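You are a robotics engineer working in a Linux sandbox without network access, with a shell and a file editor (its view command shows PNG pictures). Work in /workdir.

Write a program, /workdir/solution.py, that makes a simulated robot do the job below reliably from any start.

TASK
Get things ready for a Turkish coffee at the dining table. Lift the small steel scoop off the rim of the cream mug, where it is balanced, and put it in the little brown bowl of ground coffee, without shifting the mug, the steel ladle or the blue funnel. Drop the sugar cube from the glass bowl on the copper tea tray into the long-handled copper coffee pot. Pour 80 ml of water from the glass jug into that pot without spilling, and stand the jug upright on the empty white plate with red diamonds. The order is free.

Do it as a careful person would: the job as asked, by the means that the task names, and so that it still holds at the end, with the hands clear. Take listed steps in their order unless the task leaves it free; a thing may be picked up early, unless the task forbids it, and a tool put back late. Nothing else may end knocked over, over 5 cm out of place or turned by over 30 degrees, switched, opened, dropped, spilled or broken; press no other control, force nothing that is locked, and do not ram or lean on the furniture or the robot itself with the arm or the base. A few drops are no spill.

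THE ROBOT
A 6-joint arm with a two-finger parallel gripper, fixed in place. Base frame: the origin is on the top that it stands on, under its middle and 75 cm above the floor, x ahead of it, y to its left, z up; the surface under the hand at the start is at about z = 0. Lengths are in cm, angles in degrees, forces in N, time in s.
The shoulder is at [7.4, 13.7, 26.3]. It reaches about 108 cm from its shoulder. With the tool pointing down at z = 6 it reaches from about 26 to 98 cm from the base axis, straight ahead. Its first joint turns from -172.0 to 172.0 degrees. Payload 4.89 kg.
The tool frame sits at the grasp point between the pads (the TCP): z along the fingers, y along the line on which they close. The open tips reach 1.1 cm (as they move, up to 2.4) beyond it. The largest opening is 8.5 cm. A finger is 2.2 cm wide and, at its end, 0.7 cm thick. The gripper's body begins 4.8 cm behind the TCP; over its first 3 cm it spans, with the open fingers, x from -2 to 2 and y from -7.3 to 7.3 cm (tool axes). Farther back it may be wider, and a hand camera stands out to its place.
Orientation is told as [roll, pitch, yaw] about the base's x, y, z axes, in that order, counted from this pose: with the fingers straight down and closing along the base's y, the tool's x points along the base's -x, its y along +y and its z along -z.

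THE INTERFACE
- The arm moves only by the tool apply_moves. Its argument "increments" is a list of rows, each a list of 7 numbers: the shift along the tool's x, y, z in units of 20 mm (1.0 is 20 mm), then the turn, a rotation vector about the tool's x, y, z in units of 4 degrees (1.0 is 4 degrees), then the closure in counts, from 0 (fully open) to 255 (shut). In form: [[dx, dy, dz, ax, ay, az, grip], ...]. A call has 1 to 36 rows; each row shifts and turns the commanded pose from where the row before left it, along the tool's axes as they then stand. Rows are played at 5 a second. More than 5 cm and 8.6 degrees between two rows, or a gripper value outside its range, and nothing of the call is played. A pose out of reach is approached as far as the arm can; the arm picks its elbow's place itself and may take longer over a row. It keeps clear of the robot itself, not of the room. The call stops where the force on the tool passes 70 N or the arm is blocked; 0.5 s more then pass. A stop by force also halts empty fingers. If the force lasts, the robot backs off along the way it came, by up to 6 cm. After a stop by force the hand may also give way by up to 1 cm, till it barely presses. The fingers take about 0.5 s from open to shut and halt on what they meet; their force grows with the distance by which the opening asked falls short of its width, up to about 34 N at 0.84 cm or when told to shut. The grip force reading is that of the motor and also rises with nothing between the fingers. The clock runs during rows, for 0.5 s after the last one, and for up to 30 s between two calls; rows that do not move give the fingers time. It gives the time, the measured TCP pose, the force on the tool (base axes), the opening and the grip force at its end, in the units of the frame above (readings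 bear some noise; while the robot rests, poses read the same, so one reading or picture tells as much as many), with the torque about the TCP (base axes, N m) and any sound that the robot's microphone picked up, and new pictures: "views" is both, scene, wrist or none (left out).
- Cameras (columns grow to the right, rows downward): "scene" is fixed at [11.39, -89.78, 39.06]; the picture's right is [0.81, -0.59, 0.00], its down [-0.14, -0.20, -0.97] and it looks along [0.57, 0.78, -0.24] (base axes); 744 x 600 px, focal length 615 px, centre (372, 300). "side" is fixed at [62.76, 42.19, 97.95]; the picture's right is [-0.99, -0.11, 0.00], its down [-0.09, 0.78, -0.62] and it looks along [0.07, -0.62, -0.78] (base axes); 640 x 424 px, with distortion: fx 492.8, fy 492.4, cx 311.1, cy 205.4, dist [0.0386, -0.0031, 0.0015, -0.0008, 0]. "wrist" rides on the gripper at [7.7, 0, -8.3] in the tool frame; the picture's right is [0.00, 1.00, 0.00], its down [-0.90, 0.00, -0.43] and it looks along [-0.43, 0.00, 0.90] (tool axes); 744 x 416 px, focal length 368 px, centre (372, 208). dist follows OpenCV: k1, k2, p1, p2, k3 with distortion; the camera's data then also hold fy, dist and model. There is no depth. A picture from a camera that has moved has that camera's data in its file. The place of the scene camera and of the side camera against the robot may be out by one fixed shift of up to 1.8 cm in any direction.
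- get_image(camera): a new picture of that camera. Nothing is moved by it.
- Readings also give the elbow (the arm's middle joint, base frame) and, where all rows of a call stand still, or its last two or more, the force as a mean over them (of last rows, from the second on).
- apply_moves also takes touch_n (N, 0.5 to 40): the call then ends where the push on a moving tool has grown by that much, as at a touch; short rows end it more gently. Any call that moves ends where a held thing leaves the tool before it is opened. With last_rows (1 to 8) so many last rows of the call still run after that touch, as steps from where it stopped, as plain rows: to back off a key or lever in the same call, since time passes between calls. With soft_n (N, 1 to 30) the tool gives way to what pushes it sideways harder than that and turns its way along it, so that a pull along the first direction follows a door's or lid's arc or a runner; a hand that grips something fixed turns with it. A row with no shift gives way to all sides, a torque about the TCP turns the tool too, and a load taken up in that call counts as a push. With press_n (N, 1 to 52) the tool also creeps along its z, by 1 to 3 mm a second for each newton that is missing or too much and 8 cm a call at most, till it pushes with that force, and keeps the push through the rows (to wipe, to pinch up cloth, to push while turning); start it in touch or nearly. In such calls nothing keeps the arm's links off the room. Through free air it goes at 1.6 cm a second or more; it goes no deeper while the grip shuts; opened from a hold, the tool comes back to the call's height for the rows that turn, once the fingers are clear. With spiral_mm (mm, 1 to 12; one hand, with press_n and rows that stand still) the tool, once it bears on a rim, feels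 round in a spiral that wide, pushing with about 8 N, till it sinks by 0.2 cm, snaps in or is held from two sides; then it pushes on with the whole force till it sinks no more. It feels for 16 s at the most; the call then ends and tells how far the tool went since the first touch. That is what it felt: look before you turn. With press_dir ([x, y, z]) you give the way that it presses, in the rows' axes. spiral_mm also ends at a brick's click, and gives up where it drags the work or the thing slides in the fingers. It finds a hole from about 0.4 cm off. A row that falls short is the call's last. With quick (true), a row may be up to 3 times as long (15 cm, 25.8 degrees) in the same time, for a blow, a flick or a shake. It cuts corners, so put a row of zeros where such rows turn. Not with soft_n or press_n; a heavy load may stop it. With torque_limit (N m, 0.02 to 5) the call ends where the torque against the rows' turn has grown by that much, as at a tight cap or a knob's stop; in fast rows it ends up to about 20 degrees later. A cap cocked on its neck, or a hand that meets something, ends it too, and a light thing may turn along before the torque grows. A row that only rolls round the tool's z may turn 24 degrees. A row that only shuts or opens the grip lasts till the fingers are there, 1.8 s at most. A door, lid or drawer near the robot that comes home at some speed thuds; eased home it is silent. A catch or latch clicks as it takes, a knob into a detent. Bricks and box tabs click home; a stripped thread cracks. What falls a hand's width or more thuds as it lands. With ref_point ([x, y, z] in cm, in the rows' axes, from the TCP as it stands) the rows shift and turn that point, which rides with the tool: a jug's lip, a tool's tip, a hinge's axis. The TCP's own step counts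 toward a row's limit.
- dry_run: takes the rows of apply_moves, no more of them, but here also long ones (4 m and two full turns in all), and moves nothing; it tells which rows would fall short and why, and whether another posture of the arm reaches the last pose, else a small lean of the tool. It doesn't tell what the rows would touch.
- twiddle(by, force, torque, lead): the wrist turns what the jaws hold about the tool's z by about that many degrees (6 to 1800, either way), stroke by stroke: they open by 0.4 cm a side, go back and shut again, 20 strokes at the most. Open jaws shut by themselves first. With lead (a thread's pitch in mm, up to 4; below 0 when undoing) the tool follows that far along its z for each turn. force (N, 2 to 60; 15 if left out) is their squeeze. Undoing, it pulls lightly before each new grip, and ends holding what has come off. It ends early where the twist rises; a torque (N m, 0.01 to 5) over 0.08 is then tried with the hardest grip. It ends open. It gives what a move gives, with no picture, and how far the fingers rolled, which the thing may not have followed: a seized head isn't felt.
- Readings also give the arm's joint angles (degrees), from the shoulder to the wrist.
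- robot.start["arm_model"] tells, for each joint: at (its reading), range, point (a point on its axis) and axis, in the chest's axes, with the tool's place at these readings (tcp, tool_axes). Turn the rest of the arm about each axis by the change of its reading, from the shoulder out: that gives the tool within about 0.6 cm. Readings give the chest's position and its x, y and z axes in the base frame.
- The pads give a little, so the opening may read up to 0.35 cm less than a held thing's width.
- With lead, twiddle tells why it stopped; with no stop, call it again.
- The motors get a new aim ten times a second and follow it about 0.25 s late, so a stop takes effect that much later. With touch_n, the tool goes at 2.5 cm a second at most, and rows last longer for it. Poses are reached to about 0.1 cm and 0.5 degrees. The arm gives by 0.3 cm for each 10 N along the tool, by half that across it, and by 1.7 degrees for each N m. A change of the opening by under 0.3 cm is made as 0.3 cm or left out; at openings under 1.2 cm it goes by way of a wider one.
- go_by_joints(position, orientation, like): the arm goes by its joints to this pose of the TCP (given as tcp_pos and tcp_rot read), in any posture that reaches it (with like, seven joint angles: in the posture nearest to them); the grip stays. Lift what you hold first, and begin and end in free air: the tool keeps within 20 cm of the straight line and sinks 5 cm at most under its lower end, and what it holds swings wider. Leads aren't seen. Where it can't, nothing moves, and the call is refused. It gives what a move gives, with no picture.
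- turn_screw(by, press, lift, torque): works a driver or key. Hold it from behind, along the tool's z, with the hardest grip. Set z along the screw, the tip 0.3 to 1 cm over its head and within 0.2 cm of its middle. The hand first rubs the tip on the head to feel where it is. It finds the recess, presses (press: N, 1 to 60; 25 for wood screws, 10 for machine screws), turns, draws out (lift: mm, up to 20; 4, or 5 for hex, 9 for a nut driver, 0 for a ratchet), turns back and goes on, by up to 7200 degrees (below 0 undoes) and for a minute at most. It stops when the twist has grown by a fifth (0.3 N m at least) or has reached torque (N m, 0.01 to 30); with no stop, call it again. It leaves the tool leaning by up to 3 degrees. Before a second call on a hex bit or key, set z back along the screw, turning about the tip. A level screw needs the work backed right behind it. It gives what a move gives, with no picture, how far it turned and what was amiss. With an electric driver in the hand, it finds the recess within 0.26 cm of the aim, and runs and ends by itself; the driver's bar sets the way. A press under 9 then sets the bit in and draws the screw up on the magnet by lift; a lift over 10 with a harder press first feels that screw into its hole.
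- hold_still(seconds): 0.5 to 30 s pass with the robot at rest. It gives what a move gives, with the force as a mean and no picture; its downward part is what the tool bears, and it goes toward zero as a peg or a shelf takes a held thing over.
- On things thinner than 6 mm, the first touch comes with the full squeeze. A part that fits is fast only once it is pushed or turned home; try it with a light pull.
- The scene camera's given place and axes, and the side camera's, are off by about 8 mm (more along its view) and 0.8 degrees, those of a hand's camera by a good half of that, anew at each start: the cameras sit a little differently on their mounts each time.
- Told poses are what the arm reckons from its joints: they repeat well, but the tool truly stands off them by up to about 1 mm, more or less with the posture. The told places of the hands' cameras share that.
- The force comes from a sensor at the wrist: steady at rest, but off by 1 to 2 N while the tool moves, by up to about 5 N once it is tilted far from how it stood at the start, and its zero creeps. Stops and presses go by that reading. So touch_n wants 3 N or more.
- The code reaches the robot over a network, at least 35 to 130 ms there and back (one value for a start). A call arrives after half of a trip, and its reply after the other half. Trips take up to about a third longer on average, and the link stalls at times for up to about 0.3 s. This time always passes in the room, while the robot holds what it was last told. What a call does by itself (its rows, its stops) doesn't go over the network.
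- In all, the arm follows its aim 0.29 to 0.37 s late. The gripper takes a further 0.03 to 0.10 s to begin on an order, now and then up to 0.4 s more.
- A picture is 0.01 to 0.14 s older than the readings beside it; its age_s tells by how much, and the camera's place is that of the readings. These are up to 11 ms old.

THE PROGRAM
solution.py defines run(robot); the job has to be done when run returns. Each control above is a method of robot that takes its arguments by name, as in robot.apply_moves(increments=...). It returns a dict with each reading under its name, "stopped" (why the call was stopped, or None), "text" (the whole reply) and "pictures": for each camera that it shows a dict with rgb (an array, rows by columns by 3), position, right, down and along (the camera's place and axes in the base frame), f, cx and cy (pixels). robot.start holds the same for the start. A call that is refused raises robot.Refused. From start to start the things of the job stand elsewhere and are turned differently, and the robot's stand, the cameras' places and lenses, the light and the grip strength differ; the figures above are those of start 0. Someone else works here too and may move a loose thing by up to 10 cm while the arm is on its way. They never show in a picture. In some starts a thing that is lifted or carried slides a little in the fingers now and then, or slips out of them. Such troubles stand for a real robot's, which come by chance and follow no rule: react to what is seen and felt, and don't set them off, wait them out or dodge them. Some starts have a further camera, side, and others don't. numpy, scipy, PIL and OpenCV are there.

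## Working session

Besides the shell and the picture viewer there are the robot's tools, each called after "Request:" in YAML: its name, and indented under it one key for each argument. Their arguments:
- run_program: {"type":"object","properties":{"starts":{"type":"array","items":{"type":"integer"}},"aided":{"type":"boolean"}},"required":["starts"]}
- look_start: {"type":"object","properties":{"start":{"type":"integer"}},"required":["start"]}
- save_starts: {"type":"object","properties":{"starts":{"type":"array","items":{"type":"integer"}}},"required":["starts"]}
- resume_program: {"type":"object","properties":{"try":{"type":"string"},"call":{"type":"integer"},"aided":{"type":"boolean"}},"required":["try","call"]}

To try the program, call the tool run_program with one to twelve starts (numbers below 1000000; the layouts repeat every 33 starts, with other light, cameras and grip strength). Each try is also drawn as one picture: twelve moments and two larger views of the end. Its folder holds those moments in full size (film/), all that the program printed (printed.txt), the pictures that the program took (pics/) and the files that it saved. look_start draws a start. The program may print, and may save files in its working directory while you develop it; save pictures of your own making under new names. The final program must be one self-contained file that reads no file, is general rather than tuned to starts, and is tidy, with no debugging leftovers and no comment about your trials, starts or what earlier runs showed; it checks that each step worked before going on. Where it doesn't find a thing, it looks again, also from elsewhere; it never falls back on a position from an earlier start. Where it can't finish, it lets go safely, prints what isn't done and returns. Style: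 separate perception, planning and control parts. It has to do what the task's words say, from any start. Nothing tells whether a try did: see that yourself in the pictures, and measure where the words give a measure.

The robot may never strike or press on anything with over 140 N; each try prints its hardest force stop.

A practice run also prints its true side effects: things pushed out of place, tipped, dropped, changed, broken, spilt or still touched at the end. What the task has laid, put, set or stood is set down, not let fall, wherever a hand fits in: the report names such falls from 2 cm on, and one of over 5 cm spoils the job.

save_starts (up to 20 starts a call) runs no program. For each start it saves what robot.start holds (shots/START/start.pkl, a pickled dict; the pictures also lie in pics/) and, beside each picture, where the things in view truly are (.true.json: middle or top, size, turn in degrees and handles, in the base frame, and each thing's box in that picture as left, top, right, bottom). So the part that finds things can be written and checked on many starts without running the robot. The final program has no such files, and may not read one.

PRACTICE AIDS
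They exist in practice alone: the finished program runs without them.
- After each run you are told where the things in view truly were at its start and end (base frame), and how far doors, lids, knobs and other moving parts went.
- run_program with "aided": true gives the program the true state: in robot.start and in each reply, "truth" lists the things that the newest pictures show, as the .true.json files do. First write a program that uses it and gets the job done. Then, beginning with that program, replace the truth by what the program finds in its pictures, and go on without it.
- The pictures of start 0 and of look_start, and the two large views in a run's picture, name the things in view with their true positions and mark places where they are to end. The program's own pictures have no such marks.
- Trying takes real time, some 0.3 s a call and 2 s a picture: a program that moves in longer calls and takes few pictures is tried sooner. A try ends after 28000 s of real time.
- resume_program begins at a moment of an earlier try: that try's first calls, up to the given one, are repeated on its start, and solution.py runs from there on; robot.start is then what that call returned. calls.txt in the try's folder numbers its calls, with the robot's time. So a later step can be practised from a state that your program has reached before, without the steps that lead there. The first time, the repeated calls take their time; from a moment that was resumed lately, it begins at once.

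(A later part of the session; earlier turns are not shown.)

```bash
cd /workdir; cat src/30_find.py src/32_outline.py src/34_locate.py
```

```text
def light(view):
    return view.light


def redness(view):
    return view.redness


def red(view):
    return ramp(view.redness, 0.4, 0.7) * ramp(view.yellowness, 0.25, 0.1)


def copper(view):
    return ramp(view.redness, 0.15, 0.3) * ramp(view.yellowness, 0.12, 0.25)


def brass(view):
    return ramp(view.yellowness - view.redness, 0.2, 0.45)


def white(view):
    return ramp(view.light, -0.7, -0.3) * ramp(view.redness, 0.18, 0.08)


def coloured(view):
    return ramp(np.abs(view.redness), 0.08, 0.2)


# Round things: the radius and height of the rim, and rings (colour, inner and outer radius, height) with the mean
# values at which a ring speaks against the thing and for it.
ROUND_THINGS = {
    "plate": (PLATE_RIM, PLATE_HEIGHT, [(red, 5.8, 7.8, 2, 0.03, 0.12), (light, 0, 4.5, 1, -0.7, -0.3),
                                        (coloured, 0, 4.5, 1, 0.2, 0.05)]),
    "tray": (TRAY_RIM, TRAY_HEIGHT, [(copper, 12, 14, 1.2, 0.2, 0.6)]),
    "pot": (POT_RIM, POT_HEIGHT, [(redness, 3.2, 3.8, POT_HEIGHT, 0.02, 0.1), (redness, 0, 2.4, POT_HEIGHT, 0.2, 0.08),
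                                  (brass, 5, 14, 9.5, 0.001, 0.007)]),
    "bowl": (BOWL_RIM, BOWL_HEIGHT, [(light, 0, 2.3, 1.8, -1.0, -1.7), (redness, 3.3, 4.2, 2.7, 0.12, 0.3),
                                     (light, 5.2, 6.5, 0, -1.4, -0.9)]),
    "mug": (MUG_RIM, MUG_HEIGHT, [(light, 3.4, 3.9, MUG_HEIGHT, -0.7, -0.4), (light, 0, 3, MUG_HEIGHT, -0.15, -0.35),
                                  (coloured, 0, 5, MUG_HEIGHT, 0.2, 0.05)]),
    "jug": (JUG_RIM - 0.1, JUG_HEIGHT, [(light, 4.4, 4.9, JUG_HEIGHT, -0.3, -0.55), (light, 0, 3, JUG_HEIGHT, -1.3, -0.9),
                                        (redness, 0, 3, 6, 0.2, 0.08)]),
}


def edge_field(view, points):
    """The edges on a level grid as complex numbers: length 0..1 for their clearness, twice their normal's angle."""
    top = view.sample(view.logs, points)
    slope = cv2.Sobel(top, cv2.CV_32F, 1, 0) + 1j * cv2.Sobel(top, cv2.CV_32F, 0, 1)
    return (slope ** 2).sum(2) / ((np.abs(slope) ** 2).sum(2) + 0.15) * view.sees(points)


def spread(image, kernel):
    return cv2.filter2D(np.ascontiguousarray(image, np.float32), -1, kernel.astype(np.float32),
                        borderType=cv2.BORDER_CONSTANT)


def ring(inner, outer, step):
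    """Weights that average over a ring, and each one's angle from the middle."""
    x, y = np.moveaxis(grid((0, 0), outer + step, step), 2, 0)
    weights = ramp(np.hypot(x, y), inner - step / 2, inner + step / 2) * ramp(np.hypot(x, y), outer + step / 2, outer - step / 2)
    return weights / weights.sum(), np.arctan2(y, x)


def ring_mean(view, image, points, inner, outer, step):
    """The image's mean over what is in sight of a level ring about each grid point."""
    weights, sight = ring(inner, outer, step)[0], view.sees(points)
    return spread(view.sample(image, points) * sight, weights) / np.maximum(spread(sight, weights), 0.2)


def rim_map(view, points, radius, step):
    """How much of a level circle about each grid point lies along edges, and how much of it is in sight."""
    weights, angle = ring(radius - step * 0.75, radius + step * 0.75, step)
    field = edge_field(view, points)
    along = spread(field.real, weights * np.cos(2 * angle)) + spread(field.imag, weights * np.sin(2 * angle))
    seen = spread(view.sees(points), weights)
    return np.maximum(along, 0) / np.maximum(seen, 0.7), seen


def round_thing_map(name, views, points, step):
    """The evidence, 0..1, for a round thing that stands at each grid point."""
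    radius, height, rings = ROUND_THINGS[name]
    total, count = 0.0, 0.0
    for view in views:
        score, seen = rim_map(view, points + height * UP, radius, step)
        for colour, inner, outer, z, against, in_favour in rings:
            score = score * ramp(ring_mean(view, colour(view), points + z * UP, inner, outer, step), against, in_favour)
        weight = ramp(seen, 0.55, 0.9)
        total, count = total + weight * cv2.dilate(score, np.ones((3, 3))), count + weight
    return total / np.maximum(count, 1.0)


def peaks(scores, points, count, gap):
    """The highest (score, point) pairs that lie at least a gap apart."""
    scores, found = scores.copy(), []
    for _ in range(count):
        index = np.unravel_index(np.argmax(scores), scores.shape)
        found.append((float(scores[index]), points[index]))
        scores[np.linalg.norm(points - points[index], axis=2) < gap] = 0
    return found


def strokes(corners, spacing=0.4):
    """An outline: short strokes (start, end) along the line through these corners."""
    corners = np.asarray(corners, float)
    parts = []
    for a, b in zip(corners, corners[1:]):
        count = max(1, round(np.linalg.norm(b - a) / spacing))
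        starts = a + (np.arange(count)[:, None] + 0.5) / count * (b - a)
        parts.append(np.stack([starts, starts + 0.02 * unit(b - a)], 1))
    return np.vstack(parts)


def circle(radius, z, x=0.0, count=48):
    angles = np.arange(count)[:, None] * 360.0 / count + [0, 0.5]
    return radius * heading(angles) + [x, 0, z]


def bar(start, end, width):
    """The two sides of a handle from one (x, z) to another."""
    return np.vstack([strokes([(start[0], y, start[1]), (end[0], y, end[1])]) for y in (-width / 2, width / 2)])


def outline_scores(views, outline, places, axes, blur=0.0):
    """How well the outline lies on the pictures' edges, up to 1, for each of many poses."""
    points = np.einsum("mij,nkj->mnki", axes, outline, optimize=True) + places[:, None, None]
    scores = []
    for view in views:
        at = view.pixels(points)
        stroke = (at[:, :, 1] - at[:, :, 0]) @ [1, 1j]
        edges = view.sample(blurred(view.edges, blur) if blur else view.edges, points[:, :, 0]) @ [1, 1j]
        along = -(edges * np.exp(-2j * np.angle(stroke))).real
        scores.append(along.sum(1) / np.maximum(view.sees(points[:, :, 0]).sum(1), 0.6 * len(outline)))
    return np.mean(scores, axis=0)


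def fit_outline(views, outline, guess, doubt):
    """Score and pose of the best fit near a guess. The doubt is that of its x, y, z, roll, pitch and yaw."""
    random = np.random.default_rng(0)
    best, scatter = np.zeros((1, 6)), np.diag(np.square(doubt, dtype=float))
    for blur in (3, 3, 2, 2, 1.2, 1.2, 0.7, 0.7, 0, 0, 0):
        trials = np.vstack([best[:1], random.multivariate_normal(best.mean(0), scatter, 500)])
        axes = guess.R @ Rotation.from_euler("xyz", trials[:, 3:], degrees=True).as_matrix()
        scores = outline_scores(views, outline, guess.world(trials[:, :3]), axes, blur)
        best = trials[np.argsort(-scores)[:30]]
        scatter = 1.2 * np.cov(best.T) + 0.15 * scatter
    k = np.argmax(scores)
    return float(scores[k]), Pose(guess.world(trials[k, :3]), axes[k])


def square(side, z=0.0, spacing=0.2):
    return strokes(side / np.sqrt(2) * heading(45.0 + 90 * np.arange(5)) + z * UP, spacing)


JUG_HANDLE_OUTLINE = np.vstack([bar((5.4, 14.6), (10, 14.1), 0.3), bar((5.4, 14.6), (10, 14.1), 0.9),
                                bar((10, 13.5), (9.6, 7), 0.8)])
OUTLINES = {
    "jug": np.vstack([circle(4.85, JUG_HEIGHT), circle(4.6, JUG_HEIGHT)]),
    "pot": circle(3.52, POT_HEIGHT),
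    "plate": circle(8.45, PLATE_HEIGHT),
    "bowl": circle(BOWL_RIM, BOWL_HEIGHT),
    "tray": circle(TRAY_RIM, TRAY_HEIGHT),
    "cube": square(CUBE_SIDE),
    "scoop": np.vstack([circle(SCOOP_CUP_RIM, 0, SCOOP_CUP, 32), bar((-2.2, 0), (SCOOP_END, 0), SCOOP_HANDLE),
                        strokes([(SCOOP_END, -0.45, 0), (SCOOP_END, 0.45, 0)], 0.15)]),
}


def yawed(yaws):
    return Rotation.from_euler("z", np.reshape(yaws, (-1, 1)), degrees=True).as_matrix()


def sightings(name, views, near, reach, step=0.15):
    """The likeliest (evidence, foot) pairs for a round thing within reach of a point."""
    points = lifted(grid(near, reach + 15, step), near[2])
    scores = round_thing_map(name, views, points, step) * (np.linalg.norm(points - near, axis=2) < reach)
    return peaks(scores, points, 4, 3.0)


def jug_handle(views, foot):
    yaws = np.arange(0, 360, 1.0)
    scores = outline_scores(views, JUG_HANDLE_OUTLINE, np.tile(foot, (360, 1)), yawed(yaws), 1.5)
    return scores.max(), yaws[scores.argmax()]


def pot_handle(views, foot):
    yaws, along = np.arange(0, 360, 1.0), np.arange(4.5, 14.5, 0.25)[:, None]
    points = foot + along * heading(yaws)[:, None] + (7.8 + 0.15 * along) * UP
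    scores = gaussian_filter1d(np.mean([view.sample(brass(view), points) for view in views], axis=(0, 2)), 2, mode="wrap")
    return scores.max(), yaws[scores.argmax()]


def locate_round(name, views, near, reach):
    """The pose of a round thing within reach of a point, or None."""
    evidence, foot = sightings(name, views, near, reach)[0]
    if evidence < 0.3:
        return None
    foot = fit_outline(views, OUTLINES[name], upright(foot), [0.15, 0.15, 0, 0, 0, 0])[1].p
    evidence, yaw = {"jug": jug_handle, "pot": pot_handle}.get(name, lambda *_: (1.0, 0.0))(views, foot)
    return upright(foot, yaw) if evidence > 0.09 else None


def scoop_on_mug(views, foot):
    """Score and pose of the scoop that best fits the rim of a mug at about this place."""
    feet, yaws = lifted(grid(foot, 0.6, 0.3), 0).reshape(-1, 3), np.arange(0, 360, 3.0)
    places = (feet[:, None] + yawed(yaws) @ SCOOP_ON_MUG.p).reshape(-1, 3)
    axes = np.tile(yawed(yaws) @ SCOOP_ON_MUG.R, (len(feet), 1, 1))
    k = np.argmax(outline_scores(views, OUTLINES["scoop"], places, axes, 2.0))
    tilt = 1.0 if len(views) > 1 else 0.0
    return fit_outline(views, OUTLINES["scoop"], Pose(places[k], axes[k]), [0.2, 0.2, 0.2 * tilt, 0, tilt, 1.5])


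def locate_scoop(views, near, reach):
    """The pose of the scoop on a mug within reach of a point, or None."""
    score, pose = max((scoop_on_mug(views, foot) for _, foot in sightings("mug", views, at_height(near, 0), reach)),
                      key=lambda fit: fit[0])
    return pose if score > 0.3 else None


def locate_cube(views, near, reach, step=0.1):
    """The pose of the sugar cube within reach of a point, or None."""
    points = lifted(grid(near, reach + 2, step), SUGAR_BOWL_FLOOR + CUBE_HEIGHT)
    blobs = np.mean([ring_mean(view, white(view), points, 0, 0.7, step)
                     - ring_mean(view, white(view), points, 1.3, 1.9, step) for view in views], axis=0)
    yaws, fits = np.arange(0, 90, 3.0), []
    for evidence, top in peaks(blobs, points, 6, 1.5):
        yaw = yaws[np.argmax(outline_scores(views, OUTLINES["cube"], np.tile(top, (30, 1)), yawed(yaws), 2.0))]
        score, pose = fit_outline(views, OUTLINES["cube"], upright(top, yaw), [0.1, 0.1, 0.15 * (len(views) > 1), 0, 0, 3])
        fits.append((score * evidence, pose))
    score, pose = max(fits, key=lambda fit: fit[0])
    return pose if score > 0.35 else None


def locate(name, views, near, reach):
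    if name == "scoop":
        return locate_scoop(views, near, reach)
    return locate_cube(views, near, reach) if name == "cube" else locate_round(name, views, near, reach)


def confirm(name, view, pose):
    """The thing's pose, refined in a view from close by; None if it isn't there any more."""
    turning = 1.5 if name in ("cube", "scoop") else 0
    score, found = fit_outline([view], in_sight(view, OUTLINES[name], pose), pose, [0.2, 0.2, 0, 0, 0, turning])
    note('confirm', name, round(score, 2), pose.local(found.p).round(2))
    return found if score > 0.2 and apart(found.p, pose.p) < 0.8 else None


def in_sight(view, outline, pose):
    return outline[view.sees(pose.world(outline[:, :1]))[:, 0]]


def jug_in_hand(view, jug, handle):
    """The held jug's pose, from its rim and neck next to the camera. It can slide along the pads and turn on them."""
    rings = [circle(radius, z, count=180) for radius, z in ((4.85, JUG_HEIGHT), (4.6, JUG_HEIGHT), (4.4, 14.2))]
    outline = in_sight(view, np.vstack(rings + [bar((5.2, 14.6), (10, 14.1), 1.0) @ turn(UP, handle).T]), jug)
    places = jug.world(np.arange(-0.6, 6, 0.05)[:, None] * -UP)
    scores = outline_scores([view], outline, places, np.tile(jug.R, (len(places), 1, 1)), 4.0)
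    pinch = Pose(np.array([0, 0, 13.0]), np.eye(3))
    score, found = fit_outline([view], outline - pinch.p, Pose(places[scores.argmax()], jug.R).then(pinch),
                               [0.08, 0.15, 0.15, 1.0, 0, 0])
    found = found.then(pinch.inverse())
    note('inhand', round(score, 2), jug.local(found.world(pinch.p)).round(2) - pinch.p, turn_between(jug.R, found.R).round(1))
    return found if score > 0.15 else None


def scoop_in_hand(view, scoop):
    """The held scoop's pose; it can slide along the pads and swing on them."""
    pinch = Pose(np.array([SCOOP_PINCH, 0, 0]), np.eye(3))
    score, found = fit_outline([view], in_sight(view, OUTLINES["scoop"], scoop) - pinch.p, scoop.then(pinch),
                               [0.3, 0.08, 0.2, 0, 3, 1])
    found = found.then(pinch.inverse())
    note('inhand scoop', round(score, 2), scoop.local(found.world(pinch.p)).round(2) - pinch.p, turn_between(scoop.R, found.R).round(1))
    return found if score > 0.2 else None
```

```bash
cd /workdir; cat src/36_gauge.py src/40_kin.py src/50_plan.py
```

```text
def water_line(view, tint, foot, radius, heights, half_angle):
    """Height and clearness of the step from the water's blue to the dry wall, on a vessel's far side."""
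    angles = bearing(foot - view.pose.p) + np.linspace(-half_angle, half_angle, 41)
    wall = foot + radius[:, None, None] * heading(angles) + heights[:, None, None] * UP
    step = heights[1] - heights[0]
    rises = np.sort(gaussian_filter1d(view.sample(tint, wall), 0.15 / step, axis=0, order=1) / step, axis=1)
    rise = rises[:, 8:-8].mean(1)
    return heights[0] + step * crest(rise, int(np.argmax(rise))), float(rise.max())


def jug_level(views, jug):
    """The height of the water in the jug from slanting views into its mouth, or None."""
    heights = np.arange(1.5, 12, 0.02)
    radius = np.interp(heights, JUG_PROFILE[:, 1], JUG_PROFILE[:, 0]) - 0.35
    lines = [water_line(view, view.warmth, jug.p, radius, heights, 50) for view in views]
    levels = [level for level, clearness in lines if clearness > 0.08]
    return float(np.mean(levels)) if levels and np.ptp(levels) < 1.0 else None


def pot_foot(view, pot):
    """The pot's foot as exactly as the thin copper line of its far rim tells it."""
    feet = lifted(grid(pot.p, 0.4, 0.02), pot.p[2])
    arc = heading(bearing(pot.p - view.pose.p) + np.linspace(-80, 80, 41))
    inner, rim, outer = (view.sample(view.redness, feet.reshape(-1, 1, 3) + radius * arc + POT_HEIGHT * UP)
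                         for radius in (3.2, 3.45, 3.7))
    ridge = np.clip(rim - (inner + outer) / 2, -0.1, 0.3).mean(1).reshape(feet.shape[:2])
    return feet[0, 0] + np.r_[summit(ridge) * 0.02, 0]


def seen_again(image, earlier, view, shift, z):
    """An image of an earlier view, laid over this view so that a level of the pot, shifted since, coincides."""
    rows, columns = np.indices(image.shape)
    return earlier.sample(image, view.hit(np.dstack([columns, rows]), z) - shift)


def pot_water(view, pot, earlier, pot_earlier):
    """The water in the pot, from what has turned blue since an earlier view from the same side; None if nothing has."""
    foot = pot_foot(view, pot)
    tint = view.warmth - seen_again(earlier.warmth, earlier, view, foot - pot_foot(earlier, pot_earlier), 2.0)
    heights = np.arange(0.2, 4.0, 0.02)
    level, clearness = water_line(view, tint, foot, np.full(len(heights), POT_INSIDE), heights, 40)
    note('pot level', round(level, 3), round(clearness, 3))
    return np.pi * POT_INSIDE ** 2 * (level - POT_FLOOR) if clearness > 0.06 else None


def pot_floor_change(view, earlier, pot):
    """How much the most changed cube-sized patch of the pot's floor differs between two views from above."""
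    points = lifted(grid(pot.p, 4, 0.1), 1.0)
    change = np.abs(blurred(view.sample(view.light, points) - earlier.sample(earlier.light, points), 4))
    return float(np.max(change * (np.linalg.norm(points - pot.p, axis=2) < 3.4)))


# ======================================================================================================================
# Planning
# ======================================================================================================================

CAMERA_IN_TOOL = Pose(np.array([7.7, 0.0, -8.3]),
                      np.column_stack([[0, 1, 0], unit([-0.902, 0, -0.431]), unit([-0.431, 0, 0.902])]))


class Kinematics:
    """The six-joint arm in its elbow-up posture."""

    def __init__(self, start):
        model, chest = start["arm_model"], np.array(start["chest position"])
        point, axis = np.array(model["point"]) + chest, np.array(model["axis"])
        self.base = point[0]
        self.offset = (point[5] - point[0]) @ axis[1]
        self.upper = np.linalg.norm(np.cross(point[3] - point[1], axis[1]))
        self.fore = np.linalg.norm(np.cross(point[4] - point[3], axis[1]))
        self.wrist = (point[5] - point[6]) @ axis[5]
        self.hand = (model["tcp"] + chest - point[5]) @ axis[6]
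        self.limits = np.array(model["range"])[[0, 1, 3, 4, 5, 6]] + [4.0, -4.0]
        self.limits[2, 0] = 12.0                      # short of the stretched elbow
        self.limits[4] = 15.0, 165.0                  # short of the wrist's singular postures

    def joints(self, pose, strict=True):
        """Joint angles for a tool pose, or None if it is out of reach."""
        x, z = pose.R[:, 0], pose.R[:, 2]
        centre = pose.p - self.hand * z - self.base
        span = np.hypot(centre[0], centre[1])
        if span < self.offset + 5:
            return None
        q1 = np.arctan2(centre[1], centre[0]) - np.arcsin(self.offset / span)
        out, side = np.array([np.cos(q1), np.sin(q1), 0]), np.array([-np.sin(q1), np.cos(q1), 0])
        link = unit(np.cross(side, z))
        far, high = (centre + self.wrist * link) @ out, centre[2] + self.wrist * link[2]
        bend = (far ** 2 + high ** 2 - self.upper ** 2 - self.fore ** 2) / (2 * self.upper * self.fore)
        if strict and abs(bend) > 1:
            return None
        q3 = np.arccos(np.clip(bend, -1, 1))
        q2 = np.arctan2(far, high) - np.arctan2(self.fore * np.sin(q3), self.upper + self.fore * np.cos(q3))
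        q4 = q2 + q3 - np.arctan2(link[2], -link @ out)
        q = np.degrees([q1, q2, q3, q4, np.arccos(side @ z), np.arctan2(np.cross(link, x) @ z, link @ x)])
        q[3] = wrap(q[3] - 100) + 100
        if strict and (np.any(q < self.limits[:, 0]) or np.any(q > self.limits[:, 1])):
            return None
        return q

    def chain(self, q):
        """Elbow, first wrist joint, the side of the arm's plane, the wrist link's direction and the tool pose."""
        out, side = heading(q[0]), heading(q[0] + 90)
        a, b, c = np.radians([q[1], q[1] + q[2], q[1] + q[2] - q[3]])
        elbow = self.base + self.upper * (np.sin(a) * out + np.cos(a) * UP)
        wrist = elbow + self.fore * (np.sin(b) * out + np.cos(b) * UP) + self.offset * side
        link = np.sin(c) * UP - np.cos(c) * out
        z = turn(link, q[4]) @ side
        x = turn(z, q[5]) @ link
        tool = Pose(wrist - self.wrist * link + self.hand * z, np.column_stack([x, np.cross(z, x), z]))
        return elbow, wrist, side, link, tool

    def pose(self, q):
        return self.chain(q)[-1]

    def arm_balls(self, q):
        """Balls (x, y, z, radius) that cover the forearm and the wrist."""
        elbow, wrist, side, link, tool = self.chain(q)
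        end, centre, z = wrist - self.offset * side, wrist - self.wrist * link, tool.R[:, 2]
        points = [np.linspace(elbow, end, 9), np.linspace(end - 1.5 * side, wrist, 4),
                  np.linspace(wrist + 1.5 * link, centre, 4), np.linspace(centre - 1.5 * z, centre + 10 * z, 4)]
        return np.column_stack([np.vstack(points), np.full(21, 4.8)])


# Balls (x, y, z, radius) in the tool frame that cover the gripper's body and the camera, and the shut fingers.
HAND_BALLS = np.array([(0, 0, -9, 4.5), (0, 0, -13, 4.5), (0, 4.5, -6.5, 2.8), (0, -4.5, -6.5, 2.8),
                       (8, 2, -9.5, 3), (8, -2, -9.5, 3), (0, 0, -2, 2.5), (0, 0, 0.9, 1.5)], float)
FINGER_POINTS = np.array([(1.2, y, z) for y, z in ((1.2, 2.4), (2, 0), (3.5, -2), (5, -3.5))] * 2) * np.repeat([[1, 1, 1], [1, -1, 1]], 4, 0)
NO_BALLS = np.empty((0, 4))
CARRY_HEIGHT = 13.0     # what stands on the table is lower than this
LIP_AHEAD = 0.3         # the stream falls ahead of the lip, the last drips behind it
POUR_TILTS = (0, 12, 25, 37, 50, 60, 70, 78, 85)


def between(a, b):
    """The straight way from pose a to pose b, as a function of 0..1."""
    swing = np.radians(turn_between(a.R, b.R))
    return lambda t: Pose(a.p + (b.p - a.p) * t, a.R @ cv2.Rodrigues(swing * t)[0])


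def moved(balls, pose):
    return np.column_stack([pose.world(balls[:, :3]), balls[:, 3]])


def jug_balls(handle):
    """Points on the jug, in its own frame, with the handle at this angle."""
    wall = [np.column_stack([r * heading(np.arange(0, 360, 20.0)) + z * UP, np.zeros(18)]) for r, z in JUG_PROFILE]
    return np.vstack(wall + [[*(r * heading(handle) + z * UP), 0.7] for r, z in JUG_HANDLE])


def posts_of(name, place):
    """Upright cylinders (x, y, radius, top) that cover a thing."""
    along = {"jug": [(0, 5.5, JUG_HEIGHT), (7, 1.2, 15), (9.5, 1.2, 15)],
             "pot": [(0, POT_BELLY, 4), (0, POT_RIM, POT_HEIGHT)] + [(d, 1.3, 8.4 + 0.15 * d) for d in range(5, 16, 2)],
             "mug": [(0, 8.5, 12)], "bowl": [(0, BOWL_RIM, BOWL_HEIGHT)], "plate": [(0, PLATE_RIM, PLATE_HEIGHT)],
             "tray": [(0, TRAY_RIM, TEA_GLASS_HEIGHT)]}.get(name, [])
    return np.array([[*(place.p + d * heading(place.yaw))[:2], r, top] for d, r, top in along]).reshape(-1, 4)


def pouring(pot, course, tilt):
    """The jug's pose (x toward the fingers), tilted toward this compass angle with its lip over the pot."""
    R = turn(heading(course + 90), tilt) @ turn(UP, course + 180)
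    under_lip = np.max((JUG_PROFILE - JUG_PROFILE[-1]) @ [np.sin(np.radians(tilt)), -np.cos(np.radians(tilt))])
    foot = np.interp(tilt, [20, 52], [CARRY_HEIGHT, 4.5])
    over_rim = (POT_RIM + LIP_AHEAD) / np.tan(np.radians(max(tilt, 45))) + 1.1
    lip = at_height(pot + LIP_AHEAD * heading(course), max(POT_HEIGHT + over_rim, foot + under_lip))
    return Pose(lip - R @ [-JUG_RIM, 0, JUG_HEIGHT], R)


class Planner:
    """Chooses postures and ways that keep the arm, the hand and its load clear of the things on the table."""

    def __init__(self, kinematics, places):
        self.kin = kinematics
        self.places = places
        self.load = NO_BALLS

    def balls(self, q):
        return np.vstack([self.kin.arm_balls(q), moved(np.vstack([HAND_BALLS, self.load]), self.kin.pose(q))])

    def gap(self, balls, ignore=()):
        """The least distance of the balls from the table and the known things."""
        posts = np.vstack([[0, 0, 1e3, 0]] + [posts_of(*item) for item in self.places.items() if item[0] not in ignore])
        beside = np.linalg.norm(balls[:, None, :2] - posts[:, :2], axis=2) - posts[:, 2]
        above = balls[:, 2:3] - posts[:, 3]
        gaps = np.where((beside > 0) & (above > 0), np.hypot(beside, above), np.maximum(beside, above))
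        return float(np.min(gaps - balls[:, 3:]))

    def route(self, start, end, height):
        """A way between two postures that arches up to this height over the table, as a function of 0..1."""
        def posture(t, lift):
            return start + (end - start) * t - lift * np.sqrt(max(np.sin(np.pi * t), 0)) * np.array([0, 1, 0, 1, 0, 0])

        def lowest(balls):
            return np.min(balls[:, 2] - balls[:, 3])

        ends = [(self.kin.pose(q).p, self.balls(q)) for q in (start, end)]
        margin = min([3.0] + [self.gap(balls) - 0.3 for _, balls in ends])

        def clear(q):
            balls, at = self.balls(q), self.kin.pose(q).p
            floor = min([height] + [lowest(b) + apart(p, at) for p, b in ends]) - 1.0
            return lowest(balls) > floor and self.gap(balls) > margin

        for lift in range(0, 41, 2):
            if all(clear(posture(t, lift)) for t in eased(24)):
                return lambda t: self.kin.pose(posture(t, lift))
        raise Trouble("there is no free way for the arm")

    def view(self, like, eye, target):
        """The posture nearest to a given one with the camera at the eye, or as near as it gets, and on the target."""
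        for inward in range(0, 25, 4):
            posture = self.view_from(like, eye + inward * unit(at_height(self.kin.base - eye, 0)), target)
            if posture is not None:
                return posture
        raise Trouble("there is no place to look from")

    def view_from(self, like, eye, target):
        options = []
        for extra, pixel in ((0, (0, -35)), (40, (-110, -50)), (40, (110, -50))):
            aim = tool_axes([*pixel, 368.0], np.array([0, 1.0, 0]))
            for roll in range(0, 360, 15):
                camera = Pose(eye, tool_axes(target - eye, heading(roll) + 1e-3 * UP) @ aim.T)
                q = self.kin.joints(camera.then(CAMERA_IN_TOOL.inverse()))
                if q is not None:
                    options.append((extra + 3 * max(0, 35 - q[2]) + np.abs(q - like).max(), q))
        return next((q for _, q in sorted(options, key=lambda o: o[0]) if self.gap(self.balls(q)) > 3), None)

    def survey(self, like, azimuth, radius):
        """The posture for a view straight down from high above, with the picture's long side pointing outward."""
        eye = at_height(self.kin.base, 66) + radius * heading(azimuth)
        postures = [self.kin.joints(Pose(eye, tool_axes(-UP, heading(azimuth + side))).then(CAMERA_IN_TOOL.inverse()))
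                    for side in (90, -90)]
        return min((q for q in postures if q is not None), key=lambda q: np.abs(q - like).max(), default=None)

    def peek(self, like, pinch, target, radius, slant):
        """The posture nearest to a given one that shows a round thing at a slant, past the upright jug in the hand."""
        camera, options = pinch.then(CAMERA_IN_TOOL), []
        hand = CAMERA_IN_TOOL.local(np.vstack([self.load[:, :3], FINGER_POINTS]))
        depth = (CARRY_HEIGHT + camera.p[2] - target[2]) / np.cos(np.radians(slant))
        for azimuth in range(-90, 91, 10):
            ray = turn(heading(azimuth + 90), -slant) @ -UP
            x, y, z = ray @ camera.R
            free = min(np.arccos(np.max(hand @ [x, y, z] / np.linalg.norm(hand, axis=1))),
                       0.79 - abs(np.arctan2(x, z)), 0.51 - abs(np.arctan2(y, z))) - radius / depth
            for yaw in range(0, 360, 15):
                R = turn(UP, yaw)
                q = self.kin.joints(Pose(target - R @ (depth * ray + camera.p), R).then(pinch))
                if q is not None:
                    options.append((np.abs(q - like).max() + 3 * max(0, 30 - q[2]) + 1000 * max(0, 0.1 - free), q))
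        posture = next((q for _, q in sorted(options, key=lambda o: o[0]) if self.gap(self.balls(q)) > 0.5), None)
        if posture is None:
            raise Trouble("there is no place to look from with the jug in the hand")
        return posture

    def strain(self, poses, ignore=()):
        """A cost for passing through these tool poses: it grows near things, the table and the joints' limits."""
        postures = [self.kin.joints(pose) for pose in poses]
        if any(q is None for q in postures) or np.abs(np.diff(postures, axis=0)).max(initial=0) > 60:
            return np.inf
        arm = np.vstack([self.kin.arm_balls(q) for q in postures])
        arm_gap = self.gap(arm)
        hand_gap = self.gap(np.vstack([moved(HAND_BALLS[:6], pose) for pose in poses]), ignore)
        if min(arm_gap, hand_gap) < 1.0:
            return np.inf
        slack = np.minimum(postures - self.kin.limits[:, 0], self.kin.limits[:, 1] - postures).min(axis=0)
        return (max(0, 6 - arm_gap) ** 2 + max(0, 4 - hand_gap) ** 2 + max(0, 15 - np.min(arm[:, 2] - arm[:, 3]))
                + 0.2 * np.maximum(0, 15 - slack).sum())

    def pour_course(self, pinch, handle):
        """Cost and compass angle of the best way to tilt the jug over the pot; pinch is the tool in the jug's frame."""
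        pot, shape, best = self.places["pot"].p, jug_balls(handle), (np.inf, None)
        for course in np.arange(0, 360, 5.0):
            jugs = [pouring(pot, course, tilt) for tilt in POUR_TILTS]
            cost = self.strain([jug.then(pinch) for jug in jugs], ["jug"])
            if cost < best[0]:
                swept = np.vstack([moved(shape, jug) for jug in jugs])
                gap = self.gap(swept, ["jug", "pot"])
                if gap > 1.2 and self.gap(swept, ["jug"]) > 0.9:
                    best = min(best, (cost + max(0, 4 - gap) ** 2, course), key=lambda b: b[0])
        return best

    def standing(self, pinch, handle):
        """Cost and pose of the jug for the best way to stand it on the plate."""
        options = []
        for yaw in range(0, 360, 10):
            jug = upright(self.places["plate"].p + PLATE_FLOOR * UP, yaw)
            cost = self.strain([jug.then(pinch).shifted(up * UP) for up in (-1.5, 8)], ["jug"])
            gap = self.gap(moved(jug_balls(handle), jug.shifted(4 * UP)), ["jug", "plate"])
            options.append((cost + max(0, 4 - gap) ** 2 if gap > 0.5 else np.inf, jug))
        return min(options, key=lambda o: o[0])

    def jug_grasp(self, to_pour=True):
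        """The jug's pose, the tool in its frame and its handle's angle there, for a deep pinch on a flat of the wall.

        The pinch is chosen so that it also serves for pouring and for standing the jug on the plate.
        """
        place, best = self.places["jug"], (np.inf, None)
        for pitch in (0, 12, -12, 20, -20):
            for side in (1, -1):
                pinch = Pose(np.array([4.35, 0, 12.8]), turn([0, 1, 0], -1) @ turn([1, 0, 0], pitch)
                             @ tool_axes(-UP, np.array([side, 0, 0.0])))
                for extra, handle in ((0, 54), (0, -54), (1, 90), (1, -90), (6, 126), (6, -126)):
                    jug = upright(place.p, place.yaw - handle)
                    cost = extra + abs(pitch) + self.strain([jug.then(pinch).shifted(up * UP) for up in (0, 9)], ["jug"])
                    if cost < best[0]:
                        cost += self.standing(pinch, handle)[0]
                    if cost < best[0] and to_pour:
                        cost += self.pour_course(pinch, handle)[0]
                    if cost < best[0]:
                        best = cost, (jug, pinch, handle)
        if best[1] is None:
            raise Trouble("no grasp of the jug is within reach")
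        return best[1]

    def cheapest(self, options, what):
        """The choice with the least cost of (cost, choice) pairs."""
        cost, choice = min(options, key=lambda option: option[0])
        if not np.isfinite(cost):
            raise Trouble(f"{what} is out of reach")
        return choice

    def detour(self, like, pose):
        return np.abs(self.kin.joints(pose, strict=False) - like).max() / 20

    def cube_grasp(self, like):
        """The tool in the cube's frame, with the camera turned away from the tea glasses."""
        cube, options = self.places["cube"], []
        away = bearing(cube.p - self.places["tray"].p)
        for yaw in (0, 90, 180, 270):
            pinch = Pose(1.6 * UP, tool_axes(-UP, heading(yaw)))
            tool = cube.then(pinch)
            cost = self.strain([tool, tool.shifted(10 * UP)], ["tray"]) + abs(wrap(tool.yaw - away)) / 20
            options.append((cost + self.detour(like, tool), pinch))
        return self.cheapest(options, "the sugar cube")

    def cube_drop(self, like):
        """The tool in the pot's frame, with the finger tips just inside its mouth."""
        options = []
        for yaw in range(0, 360, 15):
            drop = Pose((POT_HEIGHT + 0.7) * UP, tool_axes(-UP, heading(yaw)))
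            tool = self.places["pot"].then(drop)
            options.append((self.strain([tool, tool.shifted(8 * UP)]) + self.detour(like, tool), drop))
        return self.cheapest(options, "the pot")

    def scoop_grasp(self):
        """The tool in the scoop's frame, for a pinch near the handle's end that leans no more than the reach needs."""
        scoop, options = self.places["scoop"], []
        at, along, across = scoop.world([SCOOP_PINCH, 0, -0.25]), heading(scoop.yaw), heading(scoop.yaw + 90)
        for roll in range(-36, 37, 3):
            for pitch in range(-30, 31, 10):
                R = turn(along, roll) @ turn(across, pitch) @ tool_axes(-UP, across)
                tool = Pose(at - 1.6 * R[:, 2], R)
                cost = self.strain([tool.shifted(-8 * R[:, 2]), tool, tool.shifted(3 * UP)], ["mug"])
                options.append((cost + abs(roll) / 2 + abs(pitch) / 3, scoop.inverse().then(tool)))
        return self.cheapest(options, "the scoop")

    def scoop_rest(self, like, pinch):
        """The scoop in the bowl's frame: its cup on the coffee, a little past the middle, its handle over the rim."""
        options = []
        for yaw in range(0, 360, 15):
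            R = turn(UP, yaw) @ turn([0, 1, 0], -12)
            rest = Pose(BOWL_HEIGHT * UP - 0.8 * heading(yaw) - R @ [SCOOP_CUP, 0, 0], R)
            tool = self.places["bowl"].then(rest).then(pinch)
            cost = self.strain([tool, tool.shifted(8 * UP)], ["bowl"]) + self.detour(like, tool)
            room = self.gap(moved(HAND_BALLS[6:], tool) * [1, 1, 0, 1] + [0, 0, 5, 0], ["bowl"])
            options.append((cost + max(0, 2.5 - room) ** 2, rest))
        return self.cheapest(options, "the bowl")


class Spout:
    """Tells how much a brisk tilt of the jug pours, and learns from what it did pour.

    Water runs over the lip as over a weir, once the tilt passes an onset that rises as the jug empties. Slow water
    clings to the wall and spills, so the jug is tipped quickly, held briefly and tipped back.
    """
    ML_PER_DEGREE, FLOW, LAG = 24.3, 0.054, 0.12

    def __init__(self, level):
        self.onset = 67.0 - 3.15 * (level - 7.05)

    def outflow(self, tilts, onset):
        """What a sequence of tilts, one a row, pours."""
        poured, tilt, tick = 0.0, tilts[0], 0.02
        for aim in np.interp(np.arange(0, len(tilts) + 2, 0.1), np.arange(len(tilts)), tilts):
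            tilt += (aim - tilt) * tick / self.LAG
            poured += tick * self.FLOW * max(0.0, self.ML_PER_DEGREE * (tilt - onset) - poured) ** 1.5
        return poured

    def pulse(self, amount):
        """The tilts, one a row, that pour this amount."""
        held = int(np.clip(amount / 8, 1, 7))

        def tilts(peak):
            return peak - np.array([11, 9.5, 6, 2] + [0] * held + [2.5, 7, 11.5, 14])

        return tilts(brentq(lambda peak: self.outflow(tilts(peak), self.onset) - amount, self.onset, self.onset + 10))

    def learn(self, tilts, poured):
        onset = brentq(lambda onset: self.outflow(tilts, onset) - max(poured, 0.5), tilts.max() - 20, tilts.max())
        self.onset = onset + poured / self.ML_PER_DEGREE
```

```bash
cd /workdir; cat src/60_arm.py src/70_job.py
```

```text
# ======================================================================================================================
# Control
# ======================================================================================================================

BRISK, STEADY, GENTLE = (4.5, 8.0), (3.0, 6.0), (1.5, 4.0)      # cm and degrees a row
OPEN, SHUT = 8.5, 0.0


def paced(way, pace):
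    """Stretches of poses along a way, each from rest to rest and short enough for one call."""
    marks = eased(40)
    poses = [way(0.0)] + [way(t) for t in marks]
    rows = np.cumsum([0] + [max(np.linalg.norm(b.p - a.p) / pace[0], np.linalg.norm(turn_between(a.R, b.R)) / pace[1],
                                1e-6) for a, b in zip(poses, poses[1:])])
    count = int(rows[-1] / 22) + 1
    shares = eased(int(rows[-1] / count * np.pi / 2) + 1)
    return [[way(t) for t in np.interp((k + shares) / count * rows[-1], rows, np.r_[0, marks])] for k in range(count)]


class Arm:
    """Turns poses into the robot's calls and keeps its newest readings."""

    def __init__(self, robot, kinematics):
        self.robot, self.kin = robot, kinematics
        self.reading = robot.start
        self.aim = self.pose
        self.opening = OPEN

    @property
    def pose(self):
        return Pose(np.array(self.reading["tcp_pos"], float),
                    Rotation.from_euler("xyz", self.reading["tcp_rot"], degrees=True).as_matrix() @ TOOL_DOWN)

    @property
    def posture(self):
        return self.kin.joints(self.aim, strict=False)

    @property
    def width(self):
        return self.reading["gripper_width"]

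    def play(self, poses, **options):
        """One call through these poses. Tells why it stopped short, or None."""
        counts = float(np.interp(self.opening, [0, 3.47, 4.16, 8.5], [255, 150, 130, 0]))
        rows = [[*(a.local(b.p) / 2).tolist(), *(turn_between(a.R, b.R) / 4).tolist(), counts]
                for a, b in zip([self.aim] + poses, poses)]
        self.reading = self.robot.apply_moves(increments=rows, views="none", **options)
        stop = self.reading["stopped"]
        if not stop and np.linalg.norm(self.pose.p - poses[-1].p) > 1.2:
            stop = "the arm fell short of its aim"
        self.aim = self.pose if stop else poses[-1]
        return stop

    def move_rows(self, poses):
        stop = self.play(poses)
        if stop:
            raise Trouble(stop)

    def move(self, way, pace):
        for poses in paced(way, pace):
            self.move_rows(poses)

    def straight(self, pose, pace=STEADY):
        self.move(between(self.aim, pose), pace)

    def feel(self, pose, force):
        """Goes straight toward the pose till it meets this force. Tells whether it did."""
        return any(self.play(poses, touch_n=force) for poses in paced(between(self.aim, pose), (0.6, 2.0)))

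    def lower(self, pose, doubt, force):
        """Goes down to the pose in small steps, within a doubt of its height, till the load rests with this force."""
        self.straight(pose.shifted(doubt * UP), GENTLE)
        hanging = self.lift()
        for height in np.arange(doubt - 0.25, -doubt, -0.25):
            if self.play([pose.shifted(height * UP)]) or self.reading["contact_force"][2] - hanging > force:
                return True
        return False

    def grip(self, opening):
        self.opening = opening
        self.play([self.aim] * 3)

    def lift(self):
        """The mean upward force on the tool over a short rest."""
        self.reading = self.robot.hold_still(seconds=0.5)
        return self.reading["mean force"][2]

    def picture(self):
        return dict(self.robot.get_image(camera="wrist")["pictures"]["wrist"], opening=self.width)


# ======================================================================================================================
# The job
# ======================================================================================================================

TRAVEL_HEIGHT = 26.0
SURVEYS = [(66, (27, 9, -9, -27, -45)), (54, (-70, -50, -32, -14, 4, 22, 40, 60))]      # radius, azimuths
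# The height of what the camera aims at, and the camera's height over it.
CLOSE_LOOKS = {"jug": (15, 24), "pot": (7, 24), "scoop": (10, 22), "cube": (2, 21), "bowl": (2, 26), "plate": (2, 32),
               "tray": (2, 40)}
PEEK_SLANTS = {"pot": 31, "plate": 42}
MOVED_AT_MOST = 13.0


class Scout:
    """Takes the hand's camera round the table and keeps the planner's places up to date."""

    def __init__(self, arm, planner):
        self.arm, self.planner, self.places = arm, planner, planner.places
        self.mount = upright(np.zeros(3))
        self.overview, self.closeups = [], []

    def travel(self, goal):
        """Takes the arm to a posture or a tool pose."""
        posture = self.arm.kin.joints(goal) if isinstance(goal, Pose) else goal
        if posture is None:
            raise Trouble("a pose is out of reach")
        height, pace = (CARRY_HEIGHT, STEADY) if len(self.planner.load) else (TRAVEL_HEIGHT, BRISK)
        self.arm.move(self.planner.route(self.arm.posture, posture, height), pace)

    def view(self):
        return View(self.arm.picture(), self.mount)

    def look(self, name, near, aside=0.0, twist=0.0):
        """A view from above a thing's place, or from so far to its side."""
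        low, high = CLOSE_LOOKS[name]
        target = at_height(near, low)
        eye = target + high * UP + aside * heading(bearing(near - self.arm.kin.base) + 90)
        like = self.arm.posture
        like[5] -= twist * np.sign(like[5])
        self.travel(self.planner.view(like, eye, target))
        return self.view()

    def survey(self, radius, azimuths):
        self.overview = []
        for azimuth in azimuths:
            posture = self.planner.survey(self.arm.posture, azimuth, radius)
            if posture is not None:
                self.travel(posture)
                self.overview.append(self.view())

    def calibrate(self):
        """Surveys the table and finds the camera's true mount from that and from a few low, rolled views."""
        self.survey(*SURVEYS[0])
        self.mount = calibrate_mount(self.overview)
        near = self.candidates("bowl")[0]
        views = [self.look("tray", near, aside, twist) for aside, twist in ((-8, 0), (8, 100), (0, 100))]
        self.mount = calibrate_mount(self.overview + views)

    def candidates(self, name):
        """Places where the newest survey makes a thing likely."""
        found = sightings({"scoop": "mug", "cube": "tray"}.get(name, name), self.overview,
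                          at_height(self.arm.kin.base, 0) + [55, 0, 0], 70, 0.25)
        return [foot for evidence, foot in found if evidence > 0.3 * found[0][0]]

    def leads(self, name):
        if name in self.places:
            yield self.places[name].p
        else:
            yield from self.candidates(name)
        for survey in SURVEYS:
            self.survey(*survey)
            yield from self.candidates(name)

    def inspect(self, name, near):
        """A thing's pose from two close views about a lead, or None."""
        near = at_height(near, 0)
        for _ in range(2):
            top = self.look(name, near)
            pose = locate(name, [top], near, MOVED_AT_MOST)
            if pose is None:
                return None
            off, near = apart(pose.p, near), at_height(pose.p, 0)
            if off < 4:
                break
        if name in ("plate", "tray", "bowl"):
            return pose
        self.closeups = [top] + [self.look(name, near, aside) for aside in ((10, -10) if name == "jug" else (10,))]
        return locate(name, self.closeups, near, 3)

    def find(self, name):
        """Looks for a thing where it was, and then all over the table."""
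        for near in self.leads(name):
            pose = self.inspect(name, near)
            if pose is not None:
                self.places[name] = pose
                if name == "scoop":
                    self.places["mug"] = pose.then(SCOOP_ON_MUG.inverse())
                return pose
        raise Trouble(f"the {name} is nowhere to be seen")

    def peek(self, name, pinch, like):
        """With the jug in the hand, finds the pot or the plate anew. Gives the view that shows it."""
        radius, height = ROUND_THINGS[name][:2]
        last = self.places[name].p
        leads = [last] + [last + 8 * heading(angle) for angle in (0, 120, 240)]
        for _ in range(6):
            if not leads:
                break
            lead = leads.pop(0)
            self.travel(self.planner.peek(like, pinch, lead + height * UP, radius, PEEK_SLANTS[name]))
            view = self.view()
            pose = locate(name, [view], last, MOVED_AT_MOST)
            if pose is not None:
                self.places[name] = pose
                if apart(pose.p, lead) < 2:
                    return view
                leads.insert(0, pose.p)
        raise Trouble(f"the {name} can't be seen past the jug")


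@dataclass
class Hold:
    """A thing in the fingers: where it came from, the tool in its frame, and the angle of its handle there."""
    name: str
    origin: Pose
    pinch: Pose
    handle: float = 0.0


class Job:
    ATTEMPTS = 4

    def __init__(self, robot):
        kinematics = Kinematics(robot.start)
        self.places = {}
        self.arm = Arm(robot, kinematics)
        self.planner = Planner(kinematics, self.places)
        self.scout = Scout(self.arm, self.planner)
        self.hold = None
        self.spout = None
        self.water = 0.0

    def run(self):
        steps = [("find the things", self.find_things), ("pour the water into the pot", self.pour_water),
                 ("stand the jug on the plate", self.stand_jug), ("drop the sugar cube into the pot", self.drop_cube),
                 ("put the scoop into the bowl", self.put_scoop)]
        undone = [f"{name} ({trouble})" for name, step in steps if (trouble := self.attempt(step))]
        print("Not done: " + "; ".join(undone) if undone else f"All done, with {self.water:.0f} ml in the pot.")

    def attempt(self, step):
        """Tries a step a few times. Gives the last trouble if it never works."""
        for _ in range(self.ATTEMPTS):
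            try:
                return step()
            except Trouble as trouble:
                print(f"Trouble: {trouble}")
                last = trouble
                self.let_go()
        return last

    def let_go(self):
        """Puts back what is still in the fingers and takes the hand up."""
        try:
            if self.hold and self.holding():
                tool = self.hold.origin.then(self.hold.pinch)
                if apart(self.arm.pose.p, tool.p) > 3:
                    self.scout.travel(tool.shifted(10 * UP))
                heavy = self.hold.name == "jug"
                self.arm.lower(tool, np.clip(self.arm.pose.p[2] - tool.p[2], 1, 6 if heavy else 1), 4.5 if heavy else 1.8)
        except Trouble as trouble:
            print(f"Trouble: {trouble}")
        if self.hold:
            self.places[self.hold.name] = self.hold.origin.then(upright(np.zeros(3), self.hold.handle))
        self.release(3.2, max(0.0, 22 - self.arm.pose.p[2]))

    def holding(self):
        least, most = {"jug": (0.2, 0.9), "cube": (1.35, 2.4), "scoop": (0.25, 1.4)}[self.hold.name]
        return least < self.arm.width < most

    def release(self, opening, rise):
        """Opens the fingers a little and draws them up and away."""
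        self.arm.grip(max(opening, self.arm.opening))
        self.hold, self.planner.load = None, NO_BALLS
        self.arm.straight(self.arm.aim.shifted(rise * UP), GENTLE)
        self.arm.grip(OPEN)

    def hover(self, name, tool_in_thing, away):
        """Goes to a pose that far away from one at a thing, and checks the thing's place from there."""
        self.scout.travel(self.places[name].then(tool_in_thing).shifted(away))
        pose = confirm(name, self.scout.view(), self.places[name])
        if pose is None:
            raise Trouble(f"the {name} is no longer where it was")
        self.places[name] = pose
        return pose.then(tool_in_thing)

    def shut_on(self, hold, opening):
        self.hold = hold
        self.arm.grip(opening)
        if not self.holding():
            raise Trouble(f"the fingers missed the {hold.name}")

    def find_things(self):
        self.scout.calibrate()
        for name in ("scoop", "bowl", "pot", "tray", "plate"):
            self.scout.find(name)

    # The jug

    def take_jug(self, to_pour):
        place = self.scout.find("jug")
        level = jug_level(self.scout.closeups[1:], place)
        if to_pour and level is None:
            raise Trouble("the water in the jug can't be seen")
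        if to_pour:
            self.spout = Spout(level)
        jug, pinch, handle = self.planner.jug_grasp(to_pour)
        to_handle = upright(np.zeros(3), handle)
        tool = self.hover("jug", to_handle.inverse().then(pinch), 9 * UP)
        self.arm.straight(tool.shifted(9 * UP))
        self.arm.grip(3.5)
        if self.arm.feel(tool, 6):
            raise Trouble("the fingers met something on their way into the jug")
        self.shut_on(Hold("jug", self.places.pop("jug").then(to_handle.inverse()), pinch, handle), SHUT)
        self.planner.load = moved(jug_balls(handle), pinch.inverse())
        self.arm.straight(tool.shifted(9 * UP), GENTLE)
        self.check_jug(self.scout.view())

    def check_jug(self, view):
        """Follows small slides of the jug in the fingers."""
        tool = self.arm.pose
        jug = jug_in_hand(view, tool.then(self.hold.pinch.inverse()), self.hold.handle)

    def pour_water(self):
        if self.water > WATER_WANTED - 3.5:
            return
        self.take_jug(to_pour=True)
        like = self.arm.kin.joints(self.pouring(self.pour_course(), 0))
        before, pot_before = self.scout.peek("pot", self.hold.pinch, like), self.places["pot"]
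        self.check_jug(before)
        like = self.arm.posture
        for _ in range(4):
            wanted = WATER_WANTED - self.water
            tilts = self.spout.pulse(wanted if wanted < 45 else 0.62 * wanted)
            self.tip(tilts)
            view = self.scout.peek("pot", self.hold.pinch, like)
            water = max(self.water, pot_water(view, self.places["pot"], before, pot_before) or 0)
            self.spout.learn(tilts, water - self.water)
            self.water = water
            self.check_jug(view)
            if self.water > WATER_WANTED - 3.5:
                return
        raise Trouble("too little water has reached the pot")

    def pour_course(self):
        course = self.planner.pour_course(self.hold.pinch, self.hold.handle)[1]
        if course is None:
            raise Trouble("there is no room to tilt the jug over the pot")
        return course

    def pouring(self, course, tilt):
        return pouring(self.places["pot"].p, course, tilt).then(self.hold.pinch)

    def tip(self, tilts):
        """Tilts the jug over the pot up to the first of these tilts, goes through them row by row, and rights it."""
        course = self.pour_course()
        self.scout.travel(self.pouring(course, 0))
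        self.arm.move(lambda t: self.pouring(course, tilts[0] * t), STEADY)
        self.arm.move_rows([self.pouring(course, tilt) for tilt in tilts[1:]])
        self.arm.move(lambda t: self.pouring(course, tilts[-1] * (1 - t)), STEADY)

    def stand_jug(self):
        if self.hold is None:
            self.scout.find("plate")
            self.take_jug(to_pour=False)
        hold = self.hold
        like = self.arm.kin.joints(self.planner.standing(hold.pinch, hold.handle)[1].then(hold.pinch).shifted(12 * UP), False)
        self.check_jug(self.scout.peek("plate", hold.pinch, like))
        cost, jug = self.planner.standing(hold.pinch, hold.handle)
        if not np.isfinite(cost):
            raise Trouble("the plate is out of reach")
        self.scout.travel(jug.then(hold.pinch).shifted(8 * UP))
        view = self.scout.view()
        self.check_jug(view)
        confirm("plate", view, self.places["plate"])
        if not self.arm.lower(jug.then(hold.pinch), 1.2, 4.5):
            raise Trouble("the jug doesn't come to rest on the plate")
        self.places["jug"] = jug.then(upright(np.zeros(3), hold.handle))
        self.release(3.5, 9)
        if locate("jug", [self.scout.look("jug", jug.p)], jug.p, 2.5) is None:
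            raise Trouble("the jug doesn't stand in the middle of the plate")

    # The sugar cube

    def drop_cube(self):
        pot = self.scout.find("pot")
        before, above_pot = self.scout.closeups[0], None
        self.scout.find("cube")
        pinch = self.planner.cube_grasp(self.arm.posture)
        self.arm.grip(2.9)
        tool = self.hover("cube", pinch, 7 * UP)
        self.arm.straight(tool.shifted(2 * UP))
        if not self.arm.feel(tool.shifted(-1 * UP), 4) or self.arm.pose.p[2] > tool.p[2] + 0.7:
            raise Trouble("the fingers didn't reach the floor of the sugar bowl")
        self.arm.straight(self.arm.pose.shifted(0.2 * UP), GENTLE)
        cube = self.places["cube"]
        self.shut_on(Hold("cube", cube, cube.inverse().then(self.arm.aim)), 1.2)
        self.arm.straight(self.arm.aim.shifted(11 * UP))
        tool = self.hover("pot", self.planner.cube_drop(self.arm.posture), 8 * UP)
        if not self.holding():
            raise Trouble("the sugar cube has slipped out of the fingers")
        self.arm.straight(tool.shifted(3 * UP))
        if self.arm.feel(tool, 4):
            raise Trouble("the fingers met the pot")
        self.release(2.3, 8)
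        note('floor change', pot_floor_change(self.scout.look("pot", pot.p), before, pot))

    # The scoop

    def put_scoop(self):
        self.scout.find("bowl")
        self.scout.find("scoop")
        pinch = self.planner.scoop_grasp()
        back = -self.places["scoop"].then(pinch).R[:, 2]
        self.arm.grip(3.0)
        tool = self.hover("scoop", pinch, 8 * back)
        self.arm.straight(tool.shifted(3 * back))
        if self.arm.feel(tool, 4):
            raise Trouble("the fingers met something beside the scoop")
        self.shut_on(Hold("scoop", self.places["scoop"], pinch), SHUT)
        self.arm.straight(tool.shifted(3 * UP), GENTLE)
        self.arm.straight(self.arm.aim.shifted(6 * back))
        scoop_in_hand(self.scout.view(), self.arm.pose.then(pinch.inverse()))
        rest = self.planner.scoop_rest(self.arm.posture, pinch)
        self.scout.travel(self.places["bowl"].then(rest).then(pinch).shifted(8 * UP))
        view = self.scout.view()
        scoop_in_hand(view, self.arm.pose.then(pinch.inverse()))
        confirm("bowl", view, self.places["bowl"])
        scoop = self.places["bowl"].then(rest)
        self.arm.straight(scoop.then(pinch).shifted(2 * UP))
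        confirm("bowl", self.scout.view(), self.places["bowl"])
        note('rests', self.arm.lower(scoop.then(pinch), 0.9, 1.8), (self.arm.pose.p - scoop.then(pinch).p).round(2))
        self.release(2.5, 9)
        view = self.scout.look("bowl", self.places["bowl"].p)
        score, found = fit_outline([view], OUTLINES["scoop"], scoop, [0.4, 0.4, 0.2, 0, 3, 4])
        note('scoop in bowl', round(score, 2), (found.world([SCOOP_CUP, 0, 0]) - self.places['bowl'].p).round(2), turn_between(scoop.R, found.R).round())


def run(robot):
    Job(robot).run()
```

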